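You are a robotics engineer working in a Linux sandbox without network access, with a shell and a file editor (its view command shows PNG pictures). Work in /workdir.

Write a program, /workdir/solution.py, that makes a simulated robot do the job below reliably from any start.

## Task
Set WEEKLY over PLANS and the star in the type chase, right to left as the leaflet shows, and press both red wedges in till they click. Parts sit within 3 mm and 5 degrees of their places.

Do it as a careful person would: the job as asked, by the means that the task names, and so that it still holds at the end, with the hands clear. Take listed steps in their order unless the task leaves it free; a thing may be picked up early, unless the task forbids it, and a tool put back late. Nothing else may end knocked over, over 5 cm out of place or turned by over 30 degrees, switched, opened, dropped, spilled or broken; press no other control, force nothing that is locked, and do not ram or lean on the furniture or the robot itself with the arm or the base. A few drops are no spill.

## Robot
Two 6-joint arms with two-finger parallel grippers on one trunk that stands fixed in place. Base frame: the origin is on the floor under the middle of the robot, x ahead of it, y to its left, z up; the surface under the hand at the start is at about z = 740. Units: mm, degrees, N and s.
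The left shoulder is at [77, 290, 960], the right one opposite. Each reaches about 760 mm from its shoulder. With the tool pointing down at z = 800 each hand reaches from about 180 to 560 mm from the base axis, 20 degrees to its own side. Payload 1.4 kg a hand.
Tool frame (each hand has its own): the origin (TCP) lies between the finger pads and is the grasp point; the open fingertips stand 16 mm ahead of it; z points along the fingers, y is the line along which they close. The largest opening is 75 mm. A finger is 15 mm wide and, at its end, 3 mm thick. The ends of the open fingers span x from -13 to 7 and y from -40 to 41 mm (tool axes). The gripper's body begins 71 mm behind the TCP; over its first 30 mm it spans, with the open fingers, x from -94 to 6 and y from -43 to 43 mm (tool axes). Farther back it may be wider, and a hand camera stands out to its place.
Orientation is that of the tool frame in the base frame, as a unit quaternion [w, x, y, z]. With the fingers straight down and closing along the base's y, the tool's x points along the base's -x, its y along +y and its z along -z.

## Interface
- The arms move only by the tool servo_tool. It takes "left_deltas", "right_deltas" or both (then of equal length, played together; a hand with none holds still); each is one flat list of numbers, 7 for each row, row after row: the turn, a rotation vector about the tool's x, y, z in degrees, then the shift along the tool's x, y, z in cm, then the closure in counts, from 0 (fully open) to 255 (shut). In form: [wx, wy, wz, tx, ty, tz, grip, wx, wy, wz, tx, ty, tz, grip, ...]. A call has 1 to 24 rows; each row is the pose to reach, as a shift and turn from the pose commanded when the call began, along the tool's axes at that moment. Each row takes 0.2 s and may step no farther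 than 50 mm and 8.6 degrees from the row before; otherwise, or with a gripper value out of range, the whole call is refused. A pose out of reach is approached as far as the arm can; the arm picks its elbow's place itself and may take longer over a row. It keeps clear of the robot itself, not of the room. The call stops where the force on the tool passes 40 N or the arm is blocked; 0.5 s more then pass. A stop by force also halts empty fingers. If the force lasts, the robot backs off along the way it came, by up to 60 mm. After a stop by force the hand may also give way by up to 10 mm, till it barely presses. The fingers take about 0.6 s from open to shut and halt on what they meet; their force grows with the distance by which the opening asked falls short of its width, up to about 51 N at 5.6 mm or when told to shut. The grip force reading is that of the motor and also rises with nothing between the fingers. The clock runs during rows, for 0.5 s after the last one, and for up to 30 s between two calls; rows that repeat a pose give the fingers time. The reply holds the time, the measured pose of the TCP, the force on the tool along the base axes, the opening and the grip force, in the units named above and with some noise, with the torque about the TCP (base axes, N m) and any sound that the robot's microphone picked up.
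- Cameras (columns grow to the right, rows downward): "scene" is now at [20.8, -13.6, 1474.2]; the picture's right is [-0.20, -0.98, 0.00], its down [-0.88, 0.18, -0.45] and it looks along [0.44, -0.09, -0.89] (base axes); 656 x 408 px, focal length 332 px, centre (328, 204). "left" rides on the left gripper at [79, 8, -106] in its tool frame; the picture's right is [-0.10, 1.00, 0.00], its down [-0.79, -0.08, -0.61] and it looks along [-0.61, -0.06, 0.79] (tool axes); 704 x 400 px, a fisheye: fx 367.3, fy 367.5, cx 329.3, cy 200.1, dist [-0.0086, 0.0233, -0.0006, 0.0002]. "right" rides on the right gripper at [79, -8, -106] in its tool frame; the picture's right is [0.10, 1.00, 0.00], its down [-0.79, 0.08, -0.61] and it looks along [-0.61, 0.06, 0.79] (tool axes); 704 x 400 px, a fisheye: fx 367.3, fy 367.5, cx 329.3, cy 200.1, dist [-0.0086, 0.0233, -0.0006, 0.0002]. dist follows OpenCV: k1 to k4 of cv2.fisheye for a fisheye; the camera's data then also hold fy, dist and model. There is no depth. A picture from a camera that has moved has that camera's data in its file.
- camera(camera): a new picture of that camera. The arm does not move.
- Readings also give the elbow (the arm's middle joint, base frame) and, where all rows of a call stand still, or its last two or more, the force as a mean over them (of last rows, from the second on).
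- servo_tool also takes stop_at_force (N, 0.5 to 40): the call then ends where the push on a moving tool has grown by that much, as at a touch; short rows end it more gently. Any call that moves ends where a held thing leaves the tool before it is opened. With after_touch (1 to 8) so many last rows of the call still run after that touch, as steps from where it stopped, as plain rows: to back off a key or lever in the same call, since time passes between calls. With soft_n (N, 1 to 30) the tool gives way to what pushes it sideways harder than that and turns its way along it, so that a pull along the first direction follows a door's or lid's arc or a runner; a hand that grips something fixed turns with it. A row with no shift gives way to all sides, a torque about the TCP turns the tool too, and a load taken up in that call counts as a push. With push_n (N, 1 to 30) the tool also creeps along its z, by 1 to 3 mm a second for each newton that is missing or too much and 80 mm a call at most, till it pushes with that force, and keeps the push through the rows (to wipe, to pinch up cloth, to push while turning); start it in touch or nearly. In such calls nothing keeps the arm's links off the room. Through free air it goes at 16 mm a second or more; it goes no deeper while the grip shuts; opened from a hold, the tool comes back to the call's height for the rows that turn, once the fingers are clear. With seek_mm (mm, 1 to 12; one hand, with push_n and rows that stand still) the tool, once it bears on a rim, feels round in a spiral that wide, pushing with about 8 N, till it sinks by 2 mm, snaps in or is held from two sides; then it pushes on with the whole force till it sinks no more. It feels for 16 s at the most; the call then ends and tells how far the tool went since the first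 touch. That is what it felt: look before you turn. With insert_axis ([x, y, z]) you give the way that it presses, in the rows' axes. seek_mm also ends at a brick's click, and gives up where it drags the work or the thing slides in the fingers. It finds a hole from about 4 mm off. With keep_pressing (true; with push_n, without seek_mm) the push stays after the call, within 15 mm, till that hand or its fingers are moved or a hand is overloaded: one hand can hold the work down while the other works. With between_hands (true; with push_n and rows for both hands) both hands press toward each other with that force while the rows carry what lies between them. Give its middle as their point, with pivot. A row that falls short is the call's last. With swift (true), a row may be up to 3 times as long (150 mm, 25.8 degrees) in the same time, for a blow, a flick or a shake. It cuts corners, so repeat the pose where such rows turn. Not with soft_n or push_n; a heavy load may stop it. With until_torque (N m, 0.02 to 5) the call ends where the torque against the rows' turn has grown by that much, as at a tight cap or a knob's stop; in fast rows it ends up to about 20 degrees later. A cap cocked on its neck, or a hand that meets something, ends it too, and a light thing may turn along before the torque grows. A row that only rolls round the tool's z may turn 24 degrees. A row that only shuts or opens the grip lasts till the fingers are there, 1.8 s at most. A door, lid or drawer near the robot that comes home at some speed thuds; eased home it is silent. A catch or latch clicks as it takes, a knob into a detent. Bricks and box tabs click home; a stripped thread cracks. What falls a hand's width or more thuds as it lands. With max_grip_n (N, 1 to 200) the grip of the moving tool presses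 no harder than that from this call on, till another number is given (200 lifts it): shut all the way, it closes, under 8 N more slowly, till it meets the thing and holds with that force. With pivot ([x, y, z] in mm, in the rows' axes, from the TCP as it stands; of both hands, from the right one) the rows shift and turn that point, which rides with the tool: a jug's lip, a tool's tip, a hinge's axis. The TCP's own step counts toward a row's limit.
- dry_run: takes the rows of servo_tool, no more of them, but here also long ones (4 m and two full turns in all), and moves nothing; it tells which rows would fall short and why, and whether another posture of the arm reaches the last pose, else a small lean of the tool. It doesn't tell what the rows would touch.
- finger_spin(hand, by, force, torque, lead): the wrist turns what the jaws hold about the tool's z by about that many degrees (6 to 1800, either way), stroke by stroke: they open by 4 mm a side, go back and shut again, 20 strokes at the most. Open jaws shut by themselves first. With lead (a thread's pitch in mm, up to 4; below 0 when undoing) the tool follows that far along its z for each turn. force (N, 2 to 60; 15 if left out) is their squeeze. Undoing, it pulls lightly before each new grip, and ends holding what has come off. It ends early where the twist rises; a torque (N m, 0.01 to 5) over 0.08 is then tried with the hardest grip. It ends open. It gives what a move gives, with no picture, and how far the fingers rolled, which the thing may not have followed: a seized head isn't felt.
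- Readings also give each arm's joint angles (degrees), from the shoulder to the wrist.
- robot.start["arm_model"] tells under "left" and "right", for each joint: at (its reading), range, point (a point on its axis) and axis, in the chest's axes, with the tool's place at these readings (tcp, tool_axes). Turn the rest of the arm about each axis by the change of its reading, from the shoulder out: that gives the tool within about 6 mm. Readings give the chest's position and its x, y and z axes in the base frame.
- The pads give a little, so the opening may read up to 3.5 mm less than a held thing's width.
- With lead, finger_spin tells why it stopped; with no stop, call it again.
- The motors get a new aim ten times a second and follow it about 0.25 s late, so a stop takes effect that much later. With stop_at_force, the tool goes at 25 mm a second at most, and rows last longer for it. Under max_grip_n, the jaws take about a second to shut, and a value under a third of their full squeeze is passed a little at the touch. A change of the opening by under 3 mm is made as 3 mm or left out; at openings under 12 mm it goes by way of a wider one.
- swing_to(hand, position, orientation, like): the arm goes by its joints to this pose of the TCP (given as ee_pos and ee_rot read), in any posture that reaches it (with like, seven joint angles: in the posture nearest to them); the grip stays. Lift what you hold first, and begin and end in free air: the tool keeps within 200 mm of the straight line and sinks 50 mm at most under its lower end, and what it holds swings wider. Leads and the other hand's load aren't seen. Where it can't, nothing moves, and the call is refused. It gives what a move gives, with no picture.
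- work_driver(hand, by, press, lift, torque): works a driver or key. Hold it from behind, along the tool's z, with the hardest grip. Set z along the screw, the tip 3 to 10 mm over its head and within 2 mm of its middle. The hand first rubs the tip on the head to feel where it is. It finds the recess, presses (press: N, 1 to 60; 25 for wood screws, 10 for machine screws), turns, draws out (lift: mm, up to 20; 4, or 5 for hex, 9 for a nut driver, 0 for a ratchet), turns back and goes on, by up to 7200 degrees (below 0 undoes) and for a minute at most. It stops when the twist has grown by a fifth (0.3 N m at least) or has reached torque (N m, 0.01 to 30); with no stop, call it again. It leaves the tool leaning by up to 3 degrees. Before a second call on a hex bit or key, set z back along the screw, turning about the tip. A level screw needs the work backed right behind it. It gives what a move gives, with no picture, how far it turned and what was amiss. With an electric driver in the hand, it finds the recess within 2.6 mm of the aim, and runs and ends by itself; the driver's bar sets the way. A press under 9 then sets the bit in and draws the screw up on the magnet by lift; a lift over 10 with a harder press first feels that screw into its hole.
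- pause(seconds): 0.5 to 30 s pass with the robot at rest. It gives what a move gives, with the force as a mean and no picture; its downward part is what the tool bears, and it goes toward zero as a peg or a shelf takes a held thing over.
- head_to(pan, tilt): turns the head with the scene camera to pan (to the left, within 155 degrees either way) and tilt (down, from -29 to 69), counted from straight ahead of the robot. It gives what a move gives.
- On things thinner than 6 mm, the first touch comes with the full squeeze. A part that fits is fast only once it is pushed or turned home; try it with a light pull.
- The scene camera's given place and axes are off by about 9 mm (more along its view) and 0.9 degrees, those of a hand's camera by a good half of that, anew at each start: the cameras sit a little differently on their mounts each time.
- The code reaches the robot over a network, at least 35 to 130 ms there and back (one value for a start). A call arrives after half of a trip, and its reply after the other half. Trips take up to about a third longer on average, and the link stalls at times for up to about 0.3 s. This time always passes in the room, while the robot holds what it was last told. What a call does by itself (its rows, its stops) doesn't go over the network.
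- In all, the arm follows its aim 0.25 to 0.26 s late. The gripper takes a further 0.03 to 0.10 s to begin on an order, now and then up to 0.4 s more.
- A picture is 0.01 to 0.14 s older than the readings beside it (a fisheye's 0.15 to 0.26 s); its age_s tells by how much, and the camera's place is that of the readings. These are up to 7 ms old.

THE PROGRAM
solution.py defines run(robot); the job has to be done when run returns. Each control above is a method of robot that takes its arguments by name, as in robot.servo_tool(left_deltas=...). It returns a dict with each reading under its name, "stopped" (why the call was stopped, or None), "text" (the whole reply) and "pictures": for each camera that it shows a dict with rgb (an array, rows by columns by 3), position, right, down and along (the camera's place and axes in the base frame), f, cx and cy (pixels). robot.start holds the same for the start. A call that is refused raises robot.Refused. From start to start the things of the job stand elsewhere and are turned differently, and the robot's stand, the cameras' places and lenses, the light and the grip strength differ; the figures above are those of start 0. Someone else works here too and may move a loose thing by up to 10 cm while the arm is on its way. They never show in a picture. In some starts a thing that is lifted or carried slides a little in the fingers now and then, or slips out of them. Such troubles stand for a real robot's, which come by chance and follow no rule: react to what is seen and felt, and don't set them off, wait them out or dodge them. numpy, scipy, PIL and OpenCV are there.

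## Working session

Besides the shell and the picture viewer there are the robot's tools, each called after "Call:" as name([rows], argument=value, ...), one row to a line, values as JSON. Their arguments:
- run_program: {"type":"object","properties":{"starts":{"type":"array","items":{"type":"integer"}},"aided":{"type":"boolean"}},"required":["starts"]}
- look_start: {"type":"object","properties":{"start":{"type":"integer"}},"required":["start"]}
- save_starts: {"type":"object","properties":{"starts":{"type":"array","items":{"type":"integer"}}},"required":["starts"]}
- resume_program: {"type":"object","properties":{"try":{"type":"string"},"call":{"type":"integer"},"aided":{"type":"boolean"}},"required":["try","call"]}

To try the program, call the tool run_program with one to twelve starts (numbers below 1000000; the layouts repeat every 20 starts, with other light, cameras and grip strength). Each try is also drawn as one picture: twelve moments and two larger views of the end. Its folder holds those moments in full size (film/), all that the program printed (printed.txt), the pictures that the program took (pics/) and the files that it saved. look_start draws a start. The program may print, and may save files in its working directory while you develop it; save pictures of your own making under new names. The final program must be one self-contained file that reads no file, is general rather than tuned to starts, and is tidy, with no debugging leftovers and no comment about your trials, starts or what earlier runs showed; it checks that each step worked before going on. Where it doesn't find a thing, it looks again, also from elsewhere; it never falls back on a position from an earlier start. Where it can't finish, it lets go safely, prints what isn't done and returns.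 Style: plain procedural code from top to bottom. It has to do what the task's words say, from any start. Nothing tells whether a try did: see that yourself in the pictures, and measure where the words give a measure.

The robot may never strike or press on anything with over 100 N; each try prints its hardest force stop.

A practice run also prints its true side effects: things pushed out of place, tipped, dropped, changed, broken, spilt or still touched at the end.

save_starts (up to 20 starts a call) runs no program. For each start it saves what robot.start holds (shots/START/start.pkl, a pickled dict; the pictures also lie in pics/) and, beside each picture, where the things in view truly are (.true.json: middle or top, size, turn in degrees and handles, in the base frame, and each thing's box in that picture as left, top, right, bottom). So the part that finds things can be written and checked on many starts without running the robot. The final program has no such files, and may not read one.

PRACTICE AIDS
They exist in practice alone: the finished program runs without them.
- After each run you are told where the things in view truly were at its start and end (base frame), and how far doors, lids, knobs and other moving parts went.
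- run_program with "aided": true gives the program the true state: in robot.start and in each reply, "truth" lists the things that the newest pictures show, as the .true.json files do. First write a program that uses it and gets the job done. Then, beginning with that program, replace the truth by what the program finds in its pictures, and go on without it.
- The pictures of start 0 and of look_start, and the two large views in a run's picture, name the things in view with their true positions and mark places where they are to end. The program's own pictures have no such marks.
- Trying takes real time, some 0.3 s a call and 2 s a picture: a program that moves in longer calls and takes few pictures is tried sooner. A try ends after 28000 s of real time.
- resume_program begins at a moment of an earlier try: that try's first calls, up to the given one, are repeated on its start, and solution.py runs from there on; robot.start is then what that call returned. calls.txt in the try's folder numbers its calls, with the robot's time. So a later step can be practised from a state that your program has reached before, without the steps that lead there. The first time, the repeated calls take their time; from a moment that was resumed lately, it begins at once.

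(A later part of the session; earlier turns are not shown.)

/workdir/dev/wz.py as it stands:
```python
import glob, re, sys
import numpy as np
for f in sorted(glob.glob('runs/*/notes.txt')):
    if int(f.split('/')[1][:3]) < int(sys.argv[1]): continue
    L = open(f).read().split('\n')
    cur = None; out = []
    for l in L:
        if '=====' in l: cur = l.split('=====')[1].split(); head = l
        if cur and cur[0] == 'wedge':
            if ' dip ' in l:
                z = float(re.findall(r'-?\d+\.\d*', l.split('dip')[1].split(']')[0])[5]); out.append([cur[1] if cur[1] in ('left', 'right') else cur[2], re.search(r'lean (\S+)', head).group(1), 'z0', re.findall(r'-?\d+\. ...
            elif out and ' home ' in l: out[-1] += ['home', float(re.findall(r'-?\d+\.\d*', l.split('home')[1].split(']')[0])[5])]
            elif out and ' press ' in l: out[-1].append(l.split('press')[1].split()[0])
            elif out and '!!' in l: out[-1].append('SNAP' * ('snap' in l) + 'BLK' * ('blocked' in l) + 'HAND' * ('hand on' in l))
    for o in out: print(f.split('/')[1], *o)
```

Call:
run_program(starts=[332,333,334,335,336,337,338,339,343,329,347,350])

```text
start 332: the program ran to its end; ended at 1021 s after 527 calls; force stops 0; side effects: none; picture: runs/039_start332/film.png
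truly, at the start (base frame, mm): type chase middle [402.0, -83.0, 750.0], turned -173.0 degrees; letter w type block middle [429.0, 266.0, 758.0], turned 58.0 degrees; letter e type block middle [498.0, -373.0, 758.0], turned 32.0 degrees; letter e type block middle [509.0, 250.0, 758.0], turned -1.0 degrees; letter k type block middle [481.0, -308.0, 758.0], turned -118.0 degrees; letter l type block middle [329.0, -236.0, 758.0], turned 58.0 degrees; letter y type block middle [375.0, 139.0, 758.0], turned -147.0 degrees; letter p type block middle [364.0, 184.0, 758.0], turned 7.0 degrees; letter l type block middle [274.0, -281.0, 758.0], turned 153.0 degrees; letter a type block middle [401.0, -391.0, 758.0], turned -155.0 degrees; letter n type block middle [266.0, 239.0, 758.0], turned -2.0 degrees; letter s type block middle [280.0, -217.0, 758.0], turned -65.0 degrees; star type block middle [426.0, 191.0, 758.0], turned 145.0 degrees; locking wedge middle [269.0, 302.0, 756.0], turned -129.0 degrees; locking wedge middle [298.0, 150.0, 756.0], turned -116.0 degrees; letter m type block middle [374.0, -249.0, 758.0], turned -90.0 degrees
truly, at the end (base frame, mm): type chase middle [402.0, -83.0, 750.0], turned -173.0 degrees; letter w type block middle [345.0, -116.0, 762.0], turned -173.0 degrees; letter e type block middle [389.0, -110.0, 762.0], turned -173.0 degrees; letter e type block middle [369.0, -113.0, 762.0], turned -173.0 degrees; letter k type block middle [409.0, -108.0, 762.0], turned -173.0 degrees; letter l type block middle [354.0, -62.0, 762.0], turned -173.0 degrees; letter y type block middle [450.0, -103.0, 762.0], turned -173.0 degrees; letter p type block middle [334.0, -64.0, 762.0], turned -173.0 degrees; letter l type block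 middle [430.0, -105.0, 762.0], turned -173.0 degrees; letter a type block middle [374.0, -59.0, 762.0], turned -173.0 degrees; letter n type block middle [398.0, -57.0, 762.0], turned 7.0 degrees; letter s type block middle [419.0, -54.0, 762.0], turned -173.0 degrees; star type block middle [441.0, -52.0, 762.0], turned -173.0 degrees; locking wedge middle [464.0, -49.0, 761.0], turned 6.0 degrees; locking wedge middle [470.0, -100.0, 761.0], turned -173.0 degrees; letter r type block middle [300.0, -395.0, 758.0], turned -84.0 degrees
Both lines are set and locked.

start 333: the program ran to its end; ended at 970 s after 480 calls; force stops 0; side effects: none; picture: runs/039_start333/film.png
truly, at the start (base frame, mm): type chase middle [315.0, -48.0, 750.0], turned 111.0 degrees; letter w type block middle [322.0, 297.0, 758.0], turned 30.0 degrees; letter e type block middle [449.0, -390.0, 758.0], turned -76.0 degrees; letter e type block middle [362.0, 214.0, 758.0], turned 34.0 degrees; letter k type block middle [261.0, -317.0, 758.0], turned 72.0 degrees; letter l type block middle [341.0, -202.0, 752.0], turned -81.0 degrees; letter y type block middle [256.0, 331.0, 758.0], turned -86.0 degrees; letter p type block middle [437.0, 251.0, 758.0], turned -81.0 degrees; letter l type block middle [334.0, -406.0, 758.0], turned 46.0 degrees; letter a type block middle [393.0, -335.0, 758.0], turned -173.0 degrees; letter n type block middle [374.0, 166.0, 758.0], turned -35.0 degrees; letter s type block middle [302.0, -265.0, 758.0], turned -98.0 degrees; star type block middle [290.0, 247.0, 758.0], turned -29.0 degrees; locking wedge middle [239.0, 244.0, 756.0], turned -171.0 degrees; locking wedge middle [314.0, 139.0, 756.0], turned -49.0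 degrees; letter t type block middle [266.0, 292.0, 758.0], turned -95.0 degrees
truly, at the end (base frame, mm): type chase middle [315.0, -48.0, 750.0], turned 110.0 degrees; letter w type block middle [269.0, -1.0, 762.0], turned 110.0 degrees; letter e type block middle [278.0, -23.0, 762.0], turned 110.0 degrees; letter e type block middle [285.0, -41.0, 762.0], turned 110.0 degrees; letter k type block middle [292.0, -61.0, 762.0], turned 110.0 degrees; letter l type block middle [299.0, -80.0, 762.0], turned 111.0 degrees; letter y type block middle [306.0, -99.0, 762.0], turned 111.0 degrees; letter p type block middle [317.0, 22.0, 762.0], turned 110.0 degrees; letter l type block middle [324.0, 4.0, 762.0], turned 110.0 degrees; letter a type block middle [331.0, -16.0, 762.0], turned 110.0 degrees; letter n type block middle [339.0, -38.0, 762.0], turned -70.0 degrees; letter s type block middle [346.0, -58.0, 762.0], turned 110.0 degrees; star type block middle [354.0, -79.0, 762.0], turned 110.0 degrees; locking wedge middle [362.0, -100.0, 761.0], turned -70.0 degrees; locking wedge middle [313.0, -119.0, 761.0], turned -69.0 degrees; letter r type block middle [255.0, -428.0, 758.0], turned -91.0 degrees
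Both lines are set and locked.

start 334: the program ran to its end; ended at 1076 s after 540 calls; force stops 0; side effects: none; picture: runs/039_start334/film.png
truly, at the start (base frame, mm): type chase middle [447.0, -52.0, 750.0], turned 54.0 degrees; letter w type block middle [410.0, 309.0, 758.0], turned -102.0 degrees; letter e type block middle [538.0, -295.0, 758.0], turned -172.0 degrees; letter e type block middle [463.0, 205.0, 758.0], turned -163.0 degrees; letter k type block middle [536.0, -359.0, 758.0], turned 153.0 degrees; letter l type block middle [491.0, -263.0, 758.0], turned 97.0 degrees; letter y type block middle [559.0, 290.0, 758.0], turned 85.0 degrees; letter p type block middle [518.0, 327.0, 758.0], turned -121.0 degrees; letter l type block middle [406.0, -253.0, 758.0], turned 179.0 degrees; letter a type block middle [359.0, -316.0, 758.0], turned 178.0 degrees; letter n type block middle [367.0, 168.0, 758.0], turned -151.0 degrees; letter s type block middle [444.0, -451.0, 758.0], turned 151.0 degrees; star type block middle [455.0, 298.0, 758.0], turned 171.0 degrees; locking wedge middle [356.0, 251.0, 756.0], turned -95.0 degrees; locking wedge middle [319.0, 167.0, 756.0], turned 119.0 degrees; letter r type block middle [359.0, -420.0, 758.0], turned -90.0 degrees
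truly, at the end (base frame, mm): type chase middle [374.0, -11.0, 750.0], turned 52.0 degrees; letter w type block middle [390.0, 53.0, 762.0], turned 52.0 degrees; letter e type block middle [363.0, 19.0, 762.0], turned 52.0 degrees; letter e type block middle [375.0, 34.0, 762.0], turned 52.0 degrees; letter k type block middle [351.0, 2.0, 762.0], turned 52.0 degrees; letter l type block middle [338.0, -14.0, 762.0], turned 52.0 degrees; letter y type block middle [326.0, -30.0, 762.0], turned 52.0 degrees; letter p type block middle [434.0, 25.0, 762.0], turned 52.0 degrees; letter l type block middle [422.0, 9.0, 762.0], turned 52.0 degrees; letter a type block middle [409.0, -7.0, 762.0], turned 52.0 degrees; letter n type block middle [395.0, -26.0, 762.0], turned -128.0 degrees; letter s type block middle [383.0, -42.0, 762.0], turned 52.0 degrees; star type block middle [369.0, -60.0, 762.0], turned 52.0 degrees; locking wedge middle [313.0, -47.0, 761.0], turned -128.0 degrees; locking wedge middle [355.0, -78.0, 761.0], turned -128.0 degrees; letter r type block middle [359.0, -420.0, 758.0], turned -90.0 degrees
Both lines are set and locked.

start 335: the program ran to its end; ended at 913 s after 478 calls; force stops 0; side effects: none; picture: runs/039_start335/film.png
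truly, at the start (base frame, mm): type chase middle [351.0, 15.0, 750.0], turned 177.0 degrees; letter w type block middle [338.0, 378.0, 758.0], turned 14.0 degrees; letter e type block middle [411.0, -247.0, 758.0], turned -118.0 degrees; letter e type block middle [415.0, 423.0, 758.0], turned -174.0 degrees; letter k type block middle [324.0, -287.0, 758.0], turned 110.0 degrees; letter l type block middle [391.0, -324.0, 758.0], turned 12.0 degrees; letter y type block middle [319.0, 266.0, 758.0], turned 37.0 degrees; letter p type block middle [437.0, 375.0, 758.0], turned 159.0 degrees; letter l type block middle [466.0, -225.0, 758.0], turned -145.0 degrees; letter a type block middle [443.0, -151.0, 758.0], turned -15.0 degrees; letter n type block middle [359.0, 223.0, 758.0], turned -170.0 degrees; letter s type block middle [233.0, -187.0, 758.0], turned -148.0 degrees; star type block middle [297.0, 219.0, 758.0], turned -62.0 degrees; locking wedge middle [237.0, 318.0, 756.0], turned 126.0 degrees; locking wedge middle [243.0, 217.0, 756.0], turned 4.0 degrees; letter r type block middle [275.0, -304.0, 758.0], turned -86.0 degrees
truly, at the end (base frame, mm): type chase middle [351.0, 15.0, 750.0], turned 177.0 degrees; letter w type block middle [289.0, -8.0, 762.0], turned 178.0 degrees; letter e type block middle [313.0, -9.0, 762.0], turned 178.0 degrees; letter e type block middle [333.0, -10.0, 762.0], turned 178.0 degrees; letter k type block middle [354.0, -11.0, 762.0], turned 178.0 degrees; letter l type block middle [306.0, 43.0, 762.0], turned 177.0 degrees; letter y type block middle [394.0, -13.0, 762.0], turned 178.0 degrees; letter p type block middle [287.0, 44.0, 762.0], turned 177.0 degrees; letter l type block middle [374.0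, -12.0, 762.0], turned 178.0 degrees; letter a type block middle [327.0, 42.0, 762.0], turned 177.0 degrees; letter n type block middle [351.0, 41.0, 762.0], turned 177.0 degrees; letter s type block middle [372.0, 40.0, 762.0], turned 177.0 degrees; star type block middle [394.0, 39.0, 762.0], turned 177.0 degrees; locking wedge middle [417.0, 38.0, 761.0], turned 177.0 degrees; locking wedge middle [415.0, -14.0, 761.0], turned -2.0 degrees; letter t type block middle [255.0, 388.0, 758.0], turned -88.0 degrees
Both lines are set and locked.

start 336: the program ran to its end; ended at 934 s after 465 calls; force stops 0; side effects: none; picture: runs/039_start336/film.png
truly, at the start (base frame, mm): type chase middle [352.0, -5.0, 750.0], turned 28.0 degrees; letter w type block middle [362.0, 340.0, 758.0], turned -160.0 degrees; letter e type block middle [449.0, -304.0, 758.0], turned 179.0 degrees; letter e type block middle [331.0, 390.0, 758.0], turned -162.0 degrees; letter k type block middle [245.0, -219.0, 758.0], turned 35.0 degrees; letter l type block middle [394.0, -305.0, 758.0], turned 121.0 degrees; letter y type block middle [375.0, 237.0, 758.0], turned -118.0 degrees; letter p type block middle [461.0, 370.0, 758.0], turned 178.0 degrees; letter l type block middle [328.0, -401.0, 758.0], turned -115.0 degrees; letter a type block middle [215.0, -334.0, 758.0], turned 68.0 degrees; letter n type block middle [409.0, 349.0, 758.0], turned -113.0 degrees; letter s type block middle [303.0, -267.0, 758.0], turned 41.0 degrees; star type block middle [446.0, 225.0, 758.0], turned 159.0 degrees; locking wedge middle [275.0, 253.0, 756.0], turned 53.0 degrees; locking wedge middle [274.0, 180.0, 756.0], turned -76.0 degrees; letter r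 type block middle [252.0, -363.0, 758.0], turned -93.0 degrees
truly, at the end (base frame, mm): type chase middle [352.0, -3.0, 750.0], turned 27.0 degrees; letter w type block middle [394.0, 47.0, 762.0], turned 27.0 degrees; letter e type block middle [355.0, 27.0, 762.0], turned 27.0 degrees; letter e type block middle [372.0, 36.0, 762.0], turned 27.0 degrees; letter k type block middle [336.0, 17.0, 762.0], turned 27.0 degrees; letter l type block middle [404.0, -6.0, 762.0], turned 27.0 degrees; letter y type block middle [300.0, -1.0, 762.0], turned 27.0 degrees; letter p type block middle [421.0, 3.0, 762.0], turned 27.0 degrees; letter l type block middle [318.0, 8.0, 762.0], turned 27.0 degrees; letter a type block middle [386.0, -15.0, 762.0], turned 27.0 degrees; letter n type block middle [365.0, -26.0, 762.0], turned -153.0 degrees; letter s type block middle [346.0, -36.0, 762.0], turned 27.0 degrees; star type block middle [326.0, -46.0, 762.0], turned 27.0 degrees; locking wedge middle [305.0, -56.0, 761.0], turned 26.0 degrees; locking wedge middle [282.0, -10.0, 761.0], turned 28.0 degrees; letter t type block middle [258.0, 355.0, 758.0], turned -95.0 degrees
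Both lines are set and locked.

start 337: the program ran to its end; ended at 1011 s after 550 calls; force stops 0; side effects: none; picture: runs/039_start337/film.png
truly, at the start (base frame, mm): type chase middle [515.0, -86.0, 750.0], turned -12.0 degrees; letter w type block middle [447.0, 232.0, 758.0], turned -173.0 degrees; letter e type block middle [499.0, -370.0, 758.0], turned -120.0 degrees; letter e type block middle [512.0, 167.0, 758.0], turned 180.0 degrees; letter k type block middle [512.0, -446.0, 758.0], turned -92.0 degrees; letter l type block middle [569.0, -325.0, 758.0], turned -147.0 degrees; letter y type block middle [542.0, 108.0, 758.0], turned -26.0 degrees; letter p type block middle [455.0, 174.0, 758.0], turned 56.0 degrees; letter l type block middle [492.0, -526.0, 752.0], turned 68.0 degrees; letter a type block middle [549.0, -401.0, 758.0], turned 113.0 degrees; letter n type block middle [614.0, 344.0, 752.0], turned 18.0 degrees; letter s type block middle [361.0, -283.0, 758.0], turned -74.0 degrees; star type block middle [590.0, 87.0, 758.0], turned 17.0 degrees; locking wedge middle [390.0, 165.0, 756.0], turned -164.0 degrees; locking wedge middle [395.0, 77.0, 756.0], turned -28.0 degrees; letter r type block middle [399.0, -437.0, 758.0], turned -86.0 degrees
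truly, at the end (base frame, mm): type chase middle [515.0, -87.0, 750.0], turned -12.0 degrees; letter w type block middle [580.0, -75.0, 762.0], turned -12.0 degrees; letter e type block middle [556.0, -70.0, 762.0], turned -12.0 degrees; letter e type block middle [537.0, -65.0, 762.0], turned -12.0 degrees; letter k type block middle [516.0, -61.0, 762.0], turned -12.0 degrees; letter l type block middle [554.0, -122.0, 762.0], turned -12.0 degrees; letter y type block middle [477.0, -52.0, 762.0], turned -12.0 degrees; letter p type block middle [573.0, -126.0, 762.0], turned -12.0 degrees; letter l type block middle [496.0, -56.0, 762.0], turned -12.0 degrees; letter a type block middle [533.0, -118.0, 762.0], turned -12.0 degrees; letter n type block middle [510.0, -113.0, 762.0], turned 168.0 degrees; letter s type block middle [490.0, -108.0, 762.0], turned -12.0 degrees; star type block middle [468.0, -103.0, 762.0], turned -12.0 degrees; locking wedge middle [445.0, -99.0, 761.0], turned 168.0 degrees; locking wedge middle [456.0, -48.0, 761.0], turned 167.0 degrees; letter r type block middle [399.0, -437.0, 758.0], turned -86.0 degrees
Both lines are set and locked.

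start 338: the program ran to its end; ended at 1149 s after 589 calls; force stops 0; side effects: none; picture: runs/039_start338/film.png
truly, at the start (base frame, mm): type chase middle [487.0, -88.0, 750.0], turned 145.0 degrees; letter w type block middle [386.0, 285.0, 758.0], turned 11.0 degrees; letter e type block middle [451.0, -437.0, 758.0], turned 68.0 degrees; letter e type block middle [592.0, 54.0, 750.0], turned 148.0 degrees; letter k type block middle [473.0, -375.0, 758.0], turned 0.0 degrees; letter l type block middle [596.0, -481.0, 752.0], turned 122.0 degrees; letter y type block middle [303.0, 165.0, 758.0], turned 108.0 degrees; letter p type block middle [493.0, 110.0, 758.0], turned -111.0 degrees; letter l type block middle [504.0, -455.0, 758.0], turned -133.0 degrees; letter a type block middle [543.0, -301.0, 758.0], turned -52.0 degrees; letter n type block middle [411.0, 147.0, 758.0], turned -109.0 degrees; letter s type block middle [412.0, -332.0, 758.0], turned -96.0 degrees; star type block middle [339.0, 116.0, 758.0], turned 164.0 degrees; locking wedge middle [408.0, 204.0, 756.0], turned -159.0 degrees; locking wedge middle [379.0, 48.0, 750.0], turned -151.0 degrees; letter t type block middle [341.0, 268.0, 758.0], turned -91.0 degrees
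truly, at the end (base frame, mm): type chase middle [486.0, -90.0, 750.0], turned 144.0 degrees; letter w type block middle [422.0, -75.0, 762.0], turned 144.0 degrees; letter e type block middle [441.0, -90.0, 762.0], turned 144.0 degrees; letter e type block middle [457.0, -101.0, 762.0], turned 144.0 degrees; letter k type block middle [474.0, -113.0, 762.0], turned 144.0 degrees; letter l type block middle [464.0, -42.0, 762.0], turned 144.0 degrees; letter y type block middle [507.0, -137.0, 762.0], turned 144.0 degrees; letter p type block middle [449.0, -31.0, 762.0], turned 144.0 degrees; letter l type block middle [491.0, -125.0, 762.0], turned 144.0 degrees; letter a type block middle [481.0, -54.0, 762.0], turned 144.0 degrees; letter n type block middle [500.0, -68.0, 762.0], turned 144.0 degrees; letter s type block middle [517.0, -80.0, 762.0], turned 144.0 degrees; star type block middle [535.0, -94.0, 762.0], turned 144.0 degrees; locking wedge middle [554.0, -107.0, 761.0], turned -36.0 degrees; locking wedge middle [524.0, -149.0, 761.0], turned 144.0 degrees; letter r type block middle [362.0, -419.0, 758.0], turned -91.0 degrees
Both lines are set and locked.

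start 339: the program ran to its end; ended at 908 s after 483 calls; force stops 0; side effects: none; picture: runs/039_start339/film.png
truly, at the start (base frame, mm): type chase middle [414.0, 33.0, 750.0], turned 7.0 degrees; letter w type block middle [514.0, 347.0, 758.0], turned 118.0 degrees; letter e type block middle [536.0, -193.0, 758.0], turned 172.0 degrees; letter e type block middle [524.0, 290.0, 758.0], turned -140.0 degrees; letter k type block middle [521.0, -387.0, 752.0], turned 93.0 degrees; letter l type block middle [324.0, -156.0, 758.0], turned -5.0 degrees; letter y type block middle [441.0, 257.0, 758.0], turned -1.0 degrees; letter p type block middle [385.0, 193.0, 758.0], turned 118.0 degrees; letter l type block middle [400.0, -195.0, 758.0], turned 43.0 degrees; letter a type block middle [459.0, -321.0, 758.0], turned 133.0 degrees; letter n type block middle [572.0, 278.0, 758.0], turned 11.0 degrees; letter s type block middle [379.0, -115.0, 758.0], turned 25.0 degrees; star type block middle [510.0, 190.0, 758.0], turned -177.0 degrees; locking wedge middle [407.0, 327.0, 756.0], turned 93.0 degrees; locking wedge middle [380.0, 266.0, 756.0], turned 176.0 degrees; letter r type block middle [366.0, -297.0, 758.0], turned -88.0 degrees
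truly, at the end (base frame, mm): type chase middle [414.0, 33.0, 750.0], turned 7.0 degrees; letter w type block middle [471.0, 66.0, 762.0], turned 7.0 degrees; letter e type block middle [447.0, 64.0, 762.0], turned 7.0 degrees; letter e type block middle [427.0, 61.0, 762.0], turned 7.0 degrees; letter k type block middle [406.0, 58.0, 762.0], turned 7.0 degrees; letter l type block middle [462.0, 13.0, 762.0], turned 7.0 degrees; letter y type block middle [366.0, 54.0, 762.0], turned 7.0 degrees; letter p type block middle [481.0, 15.0, 762.0], turned 7.0 degrees; letter l type block middle [386.0, 56.0, 762.0], turned 7.0 degrees; letter a type block middle [442.0, 10.0, 762.0], turned 7.0 degrees; letter n type block middle [418.0, 7.0, 762.0], turned 7.0 degrees; letter s type block middle [397.0, 5.0, 762.0], turned 7.0 degrees; star type block middle [375.0, 2.0, 762.0], turned 7.0 degrees; locking wedge middle [346.0, 51.0, 761.0], turned 7.0 degrees; locking wedge middle [352.0, -1.0, 761.0], turned -173.0 degrees; letter t type block middle [382.0, 374.0, 758.0], turned -95.0 degrees
Both lines are set and locked.

start 343: the program ran to its end; ended at 954 s after 479 calls; force stops 0; side effects: none; picture: runs/039_start343/film.png
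truly, at the start (base frame, mm): type chase middle [278.0, 25.0, 750.0], turned 55.0 degrees; letter w type block middle [317.0, 431.0, 758.0], turned 62.0 degrees; letter e type block middle [382.0, -230.0, 758.0], turned 84.0 degrees; letter e type block middle [289.0, 227.0, 758.0], turned 116.0 degrees; letter k type block middle [289.0, -297.0, 758.0], turned 142.0 degrees; letter l type block middle [400.0, -179.0, 758.0], turned -19.0 degrees; letter y type block middle [453.0, 376.0, 758.0], turned -129.0 degrees; letter p type block middle [465.0, 309.0, 758.0], turned 71.0 degrees; letter l type block middle [224.0, -193.0, 758.0], turned 45.0 degrees; letter a type block middle [335.0, -278.0, 758.0], turned -139.0 degrees; letter n type block middle [417.0, 324.0, 758.0], turned -67.0 degrees; letter s type block middle [276.0, -173.0, 758.0], turned -177.0 degrees; star type block middle [337.0, 309.0, 758.0], turned 6.0 degrees; locking wedge middle [291.0, 345.0, 756.0], turned -131.0 degrees; locking wedge middle [270.0, 264.0, 756.0], turned -86.0 degrees; first type tray middle [344.0, 340.0, 745.0], turned -86.0 degrees
truly, at the end (base frame, mm): type chase middle [313.0, 25.0, 750.0], turned 55.0 degrees; letter w type block middle [326.0, 90.0, 762.0], turned 55.0 degrees; letter e type block middle [301.0, 54.0, 762.0], turned 55.0 degrees; letter e type block middle [313.0, 70.0, 762.0], turned 55.0 degrees; letter k type block middle [289.0, 37.0, 762.0], turned 55.0 degrees; letter l type block middle [278.0, 20.0, 762.0], turned 55.0 degrees; letter y type block middle [266.0, 3.0, 762.0], turned 55.0 degrees; letter p type block middle [372.0, 64.0, 762.0], turned 55.0 degrees; letter l type block middle [361.0, 48.0, 762.0], turned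 55.0 degrees; letter a type block middle [349.0, 31.0, 762.0], turned 55.0 degrees; letter n type block middle [335.0, 12.0, 762.0], turned 55.0 degrees; letter s type block middle [323.0, -6.0, 762.0], turned 55.0 degrees; star type block middle [310.0, -24.0, 762.0], turned 55.0 degrees; locking wedge middle [297.0, -43.0, 761.0], turned -124.0 degrees; locking wedge middle [255.0, -14.0, 761.0], turned 56.0 degrees; letter t type block middle [262.0, 407.0, 758.0], turned -91.0 degrees
Both lines are set and locked.

start 329: the program ran to its end; ended at 882 s after 456 calls; force stops 0; side effects: none; picture: runs/039_start329/film.png
truly, at the start (base frame, mm): type chase middle [393.0, -19.0, 750.0], turned -34.0 degrees; letter w type block middle [448.0, 207.0, 758.0], turned -155.0 degrees; letter e type block middle [527.0, -359.0, 758.0], turned 46.0 degrees; letter e type block middle [470.0, 273.0, 758.0], turned -165.0 degrees; letter k type block middle [354.0, -311.0, 758.0], turned 152.0 degrees; letter l type block middle [395.0, -269.0, 758.0], turned 77.0 degrees; letter y type block middle [517.0, 382.0, 758.0], turned 113.0 degrees; letter p type block middle [338.0, 301.0, 758.0], turned 59.0 degrees; letter l type block middle [308.0, -341.0, 758.0], turned 0.0 degrees; letter a type block middle [389.0, -420.0, 758.0], turned -171.0 degrees; letter n type block middle [495.0, 321.0, 758.0], turned -139.0 degrees; letter s type block middle [451.0, -394.0, 758.0], turned -3.0 degrees; star type block middle [554.0, 251.0, 758.0], turned -145.0 degrees; locking wedge middle [295.0, 205.0, 750.0], turned 14.0 degrees; locking wedge middle [403.0, 198.0, 756.0], turned -39.0 degrees; letter t type block middle [345.0,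 344.0, 758.0], turned -84.0 degrees
truly, at the end (base frame, mm): type chase middle [393.0, -19.0, 750.0], turned -34.0 degrees; letter w type block middle [457.0, -32.0, 762.0], turned -34.0 degrees; letter e type block middle [437.0, -18.0, 762.0], turned -34.0 degrees; letter e type block middle [421.0, -7.0, 762.0], turned -34.0 degrees; letter k type block middle [404.0, 5.0, 762.0], turned -34.0 degrees; letter l type block middle [387.0, 16.0, 762.0], turned -34.0 degrees; letter y type block middle [370.0, 27.0, 762.0], turned -34.0 degrees; letter p type block middle [432.0, -78.0, 762.0], turned -34.0 degrees; letter l type block middle [416.0, -66.0, 762.0], turned -34.0 degrees; letter a type block middle [399.0, -54.0, 762.0], turned -34.0 degrees; letter n type block middle [379.0, -41.0, 762.0], turned 146.0 degrees; letter s type block middle [362.0, -29.0, 762.0], turned -34.0 degrees; star type block middle [343.0, -17.0, 762.0], turned -34.0 degrees; locking wedge middle [324.0, -4.0, 761.0], turned -35.0 degrees; locking wedge middle [353.0, 39.0, 761.0], turned -33.0 degrees; letter r type block middle [348.0, -399.0, 758.0], turned -92.0 degrees
Both lines are set and locked.

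start 347: the program ran to its end; ended at 1198 s after 606 calls; force stops 0; side effects: none; picture: runs/039_start347/film.png
truly, at the start (base frame, mm): type chase middle [375.0, -50.0, 750.0], turned 170.0 degrees; letter w type block middle [440.0, 277.0, 758.0], turned 87.0 degrees; letter e type block middle [497.0, -468.0, 758.0], turned -29.0 degrees; letter e type block middle [413.0, 321.0, 758.0], turned 40.0 degrees; letter k type block middle [348.0, -369.0, 758.0], turned 5.0 degrees; letter l type block middle [500.0, -280.0, 758.0], turned -68.0 degrees; letter y type block middle [426.0, 163.0, 758.0], turned -13.0 degrees; letter p type block middle [424.0, 55.0, 752.0], turned 88.0 degrees; letter l type block middle [557.0, -380.0, 758.0], turned -50.0 degrees; letter a type block middle [467.0, -387.0, 758.0], turned -2.0 degrees; letter n type block middle [555.0, 281.0, 758.0], turned 96.0 degrees; letter s type block middle [562.0, -196.0, 749.0], turned 85.0 degrees; star type block middle [503.0, 258.0, 758.0], turned -33.0 degrees; locking wedge middle [392.0, 218.0, 756.0], turned -76.0 degrees; locking wedge middle [386.0, 128.0, 756.0], turned 40.0 degrees; letter t type block middle [366.0, 290.0, 758.0], turned -90.0 degrees
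truly, at the end (base frame, mm): type chase middle [375.0, -50.0, 750.0], turned 170.0 degrees; letter w type block middle [311.0, -65.0, 762.0], turned 170.0 degrees; letter e type block middle [335.0, -69.0, 762.0], turned 170.0 degrees; letter e type block middle [354.0, -73.0, 762.0], turned 170.0 degrees; letter k type block middle [374.0, -77.0, 762.0], turned 170.0 degrees; letter l type block middle [395.0, -80.0, 762.0], turned 170.0 degrees; letter y type block middle [414.0, -84.0, 762.0], turned 170.0 degrees; letter p type block middle [316.0, -14.0, 762.0], turned 170.0 degrees; letter l type block middle [335.0, -16.0, 762.0], turned 170.0 degrees; letter a type block middle [355.0, -20.0, 762.0], turned 170.0 degrees; letter n type block middle [378.0, -24.0, 762.0], turned -10.0 degrees; letter s type block middle [399.0, -28.0, 762.0], turned 170.0 degrees; star type block middle [421.0, -32.0, 762.0], turned 170.0 degrees; locking wedge middle [444.0, -36.0, 761.0], turned -10.0 degrees; locking wedge middle [435.0, -87.0, 761.0], turned -11.0 degrees; letter r type block middle [363.0, -437.0, 758.0], turned -84.0 degrees
Both lines are set and locked.

start 350: the program ran to its end; ended at 934 s after 472 calls; force stops 0; side effects: none; picture: runs/039_start350/film.png
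truly, at the start (base frame, mm): type chase middle [380.0, -7.0, 750.0], turned 39.0 degrees; letter w type block middle [325.0, 207.0, 758.0], turned -130.0 degrees; letter e type block middle [447.0, -384.0, 758.0], turned 92.0 degrees; letter e type block middle [425.0, 170.0, 758.0], turned -74.0 degrees; letter k type block middle [311.0, -314.0, 758.0], turned 63.0 degrees; letter l type block middle [396.0, -379.0, 758.0], turned -20.0 degrees; letter y type block middle [204.0, 317.0, 758.0], turned 157.0 degrees; letter p type block middle [409.0, 216.0, 758.0], turned 57.0 degrees; letter l type block middle [292.0, -425.0, 758.0], turned 29.0 degrees; letter a type block middle [401.0, -432.0, 758.0], turned -35.0 degrees; letter n type block middle [418.0, 261.0, 758.0], turned -84.0 degrees; letter s type block middle [295.0, -222.0, 758.0], turned -9.0 degrees; star type block middle [338.0, 343.0, 758.0], turned -21.0 degrees; locking wedge middle [296.0, 359.0, 755.0], turned -52.0 degrees; locking wedge middle [221.0, 197.0, 756.0], turned 14.0 degrees; first type tray middle [321.0, 262.0, 745.0], turned -94.0 degrees
truly, at the end (base frame, mm): type chase middle [379.0, -5.0, 750.0], turned 40.0 degrees; letter w type block middle [408.0, 54.0, 762.0], turned 40.0 degrees; letter e type block middle [375.0, 25.0, 762.0], turned 40.0 degrees; letter e type block middle [390.0, 38.0, 762.0], turned 40.0 degrees; letter k type block middle [358.0, 12.0, 762.0], turned 40.0 degrees; letter l type block middle [430.0, 4.0, 762.0], turned 40.0 degrees; letter y type block middle [327.0, -14.0, 762.0], turned 40.0 degrees; letter p type block middle [445.0, 17.0, 762.0], turned 40.0 degrees; letter l type block middle [343.0, -1.0, 762.0], turned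 40.0 degrees; letter a type block middle [414.0, -9.0, 762.0], turned 40.0 degrees; letter n type block middle [396.0, -24.0, 762.0], turned 40.0 degrees; letter s type block middle [380.0, -38.0, 762.0], turned 40.0 degrees; star type block middle [363.0, -52.0, 762.0], turned 40.0 degrees; locking wedge middle [311.0, -27.0, 761.0], turned 41.0 degrees; locking wedge middle [345.0, -67.0, 761.0], turned -140.0 degrees; letter r type block middle [246.0, -400.0, 758.0], turned -96.0 degrees
Both lines are set and locked.
```

```bash
cd /workdir && python3 dev/an.py runs/039_* | cut -c1-330; python3 dev/wz.py 39; grep -n "chase" runs/039_start334/notes.txt | head -30 | cut -c1-160
```

```text
329  ['press17', 'press17']
332 bad(W #98) ['press17', 'press17']
333 not(N #300) seen?P 0.31/0.52(#475) ['press17', 'press17']
334 !!"left hand out of reach, approached as far as the arm can: r(wedge #500) ['press17', 'press22']
335 !!"left hand out of reach, approached as far as the arm can: r(wedge #444) !!"left hand out of reach, approached as far as the arm can: r(wedge #447) ['press17', 'press17']
336 chase?0.30/101(P #239) chase?0.31/99(P #245) not(* #385) ['press22', 'press17']
337 blocked(E #133) ['press12', 'press17']
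338 blocked(S #441) !!"right hand out of reach, approached as far as the arm can: (wedge #581) ['press17', 'press12']
339  ['press22', 'press17']
343 not(A #288) !!"left hand out of reach, approached as far as the arm can: r(wedge #442) !!"left hand out of reach, approached as far as the arm can: r(wedge #470) ['press22', 'press17']
347  ['press17', 'press12']
350 !!"left hand out of reach, approached as far as the arm can: r(wedge #374) !!"left hand out of reach, approached as far as the arm can: r(wedge #377) ['press17', 'press22']
way 25 [(0.12, '333#46'), (0.11, '336#46'), (0.09, '343#47'), (0.08, '334#68'), (0.05, '350#46')]
sightings 24 [(8, '350'), (8, '350'), (8, '347'), (8, '347'), (8, '343')]
chase move 375 [(4.1, '350#288'), (3.9, '339#290'), (3.8, '334#487'), (3.7, '338#263'), (3.4, '350#115')]
sight shift 226 [(8.8, '338#354'), (7.5, '335#277'), (6.8, '350#281'), (5.7, '343#169'), (5.3, '334#310')]
down miss 226 [(2.9, '332#256'), (2.7, '339#326'), (2.7, '332#406'), (2.4, '338#258'), (2.3, '337#468')]
slide in hand 174 [(4.5, '337#380'), (4.2, '337#301'), (3.4, '337#233'), (3.2, '339#191'), (3.1, '338#213')]
inhand share 174 [(0.2, '336#109'), (0.22, '339#191'), (0.22, '337#424'), (0.22, '334#127'), (0.22, '334#107')]
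seated share 462 [(0.31, '333#475P'), (0.34, '337#548W'), (0.35, '337#485W'), (0.37, '338#587L'), (0.37, '338#543L')]
039_start329 left 0.15 z0 756.8 dip 9.1 home 1.4 12 SNAP 17
039_start329 left 0.62 z0 757.3 dip 7.7 home 0.8 12 SNAP 17
039_start332 right 11.74 z0 755.7 dip 7.2 home -0.4 12 SNAP 17
039_start332 right 0.12 z0 750.6 dip 9.6 home 1.9 12 SNAP 17
039_start333 right 0.38 z0 755.4 dip 5.1 home 0.9 12 SNAP 17
039_start333 right 0.34 z0 756.6 dip 2.4 home 0.7 12 SNAP 17
039_start334 left 0.23 z0 756.8 dip 3.5 home -0.6
039_start334 left 0.23 z0 756.8 dip 6.6 home -0.4 12 SNAP 17 
039_start334 left 0.36 z0 754.8 dip 7.6 home 1.2 12 17 SNAP 22
039_start335 left 0.33 z0 758.1 dip 7.9 home -0.3 12 SNAP 17  
039_start335 left 5.89 z0 758. dip 6.9 home -0.9 12 SNAP 17
039_start336 left 6.23 z0 756.2 dip 1.1 home -1.6 12 17 SNAP 22
039_start336 left 0.18 z0 756.9 dip 7.6 home 0.6 12 SNAP 17
039_start337 right 0.22 z0 756.8 dip 2.0 home -0.0 SNAP 12
039_start337 left 23.70 z0 757.3 dip 7.5 home 0.1 12 SNAP 17
039_start338 right 5.95 z0 751.1 dip 8.0 home 0.7 12 SNAP 17
039_start338 right 17.78 z0 752.2 dip 12.2 home 10.7
039_start338 right 17.78 z0 752.2 dip 9.4 home 2.0 SNAP 12 
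039_start339 left 0.37 z0 757. dip 7.2 home 0.3 12 17 SNAP 22
039_start339 left 0.42 z0 757. dip 7.2 home 0.2 12 SNAP 17
039_start343 left 11.85 z0 756.6 dip 5.0 home -2.1 12 17 SNAP 22 
039_start343 left 0.09 z0 756.5 dip 5.9 home -1.1 12 SNAP 17 
039_start347 right 18.07 z0 756.7 dip 7.3 home 0.0 12 SNAP 17
039_start347 left 12.30 z0 756.6 dip 7.7 home 0.2 SNAP 12
039_start350 left 0.12 z0 757.4 dip 3.2 home -0.0 12 SNAP 17
039_start350 left 0.15 z0 758.2 dip 7.2 home 0.6 12 17 SNAP 22
57: 145.4 #68 p29 chase 0.85 175.70 [ 0.   0.1 -0.1 -0.6  0.1  0.6]
73: 247.2 #107 p40 chase 0.75 221.31 [-0.3 -0.2  0.   0.6  0.1 -0.5]
78: 263.4 #116 p41 chase 0.71 217.43 [-0.1 -0.2  0.4  1.5  1.1  0.7]
85: 287.1 #127 p43 chase 0.86 193.29 [-0.   0.1  0.1 -1.  -0.2  0.2]
90: 303.2 #136 p44 chase 0.81 200.05 [-0.  -0.1  0.1  1.4  0.1 -0.2]
102: 373.9 #172 p48 chase 0.70 122.04 [ 0.2  0.3 -0.2 -2.5  0.4 -0.9]
107: 391.6 #182 p49 chase 0.83 120.98 [ 0.1  0.1 -0.1 -0.6 -1.3  1. ]
119: 440.9 #209 p53 chase 0.79 126.71 [ 0.1 -0.   0.1  1.2  0.9 -0.7]
124: 459.5 #220 p54 chase 0.84 138.44 [ 0.2  0.1 -0.1 -1.3 -1.4  0.5]
131: 474.5 #228 p56 chase 0.82 136.92 [-0.   0.1  0.2 -0.   1.4 -0.8]
136: 490.6 #237 p57 chase 0.88 195.68 [-0.1 -0.  -0.1 -0.  -1.4  0.6]
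143: 517.6 #250 p59 chase 0.91 180.27 [ 0.2 -0.2 -0.   1.4  1.4  0.1]
148: 533.4 #259 p60 chase 0.80 195.01 [ 0.  -0.1 -0.3  1.   1.3 -0.4]
155: 557.0 #271 p62 chase 0.71 98.71 [-0.   0.3  0.  -2.4 -0.5 -0.7]
160: 574.1 #281 p63 chase 0.76 187.06 [-0.1 -0.1  0.1  2.  -0.   0.3]
172: 653.6 #320 p67 chase 0.86 139.53 [-0.  -0.1  0.   0.2 -0.8  1. ]
177: 671.0 #330 p68 chase 0.89 147.81 [-0.   0.  -0.1 -0.7  0.6  0.6]
189: 734.9 #362 p72 chase 0.84 101.74 [-0.1 -0.   0.2 -0.3  1.2 -1.8]
194: 752.5 #372 p73 chase 0.87 113.25 [-0.2  0.  -0.1  0.  -2.   0.8]
201: 776.5 #384 p75 chase 0.78 83.44 [ 0.   0.  -0.2 -2.2  1.3  0.1]
206: 794.0 #394 p76 chase 0.82 117.80 [ 0.1 -0.   0.2  1.7 -0.3  1.2]
218: 853.3 #423 p80 chase 0.92 112.31 [-0.1  0.   0.  -0.4  0.  -1.8]
223: 870.9 #433 p81 chase 0.95 163.22 [-0.1  0.  -0.1 -0.  -1.2  0.2]
230: 900.3 #449 p83 chase 0.79 99.78 [-0.   0.1 -0.  -1.   1.7 -1.5]
235: 920.1 #461 p84 chase 0.78 109.66 [0.2 0.  0.1 2.1 0.4 1.3]
237: 925.8 #464 p85 chase 0.70 171.59 [-0.  -0.2 -0.1  1.4 -0.5  1.1]
250: 950.5 #477 p88 chase 0.86 166.37 [ 0.2 -0.  -0.2 -2.   0.7 -1.5]
254: 970.4 #487 p89 chase 0.73 171.72 [-0.  -0.1 -1.7  0.8  3.8  0.4]
257: 976.3 #490 p90 chase 0.88 166.17 [ 0.1 -0.1 -0.1 -0.7  0.2  0.5]
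266:1006.0 #507 p91 chase 0.67 201.30 [ 0.   0.   0.2 -1.2 -1.  -0.4]
```

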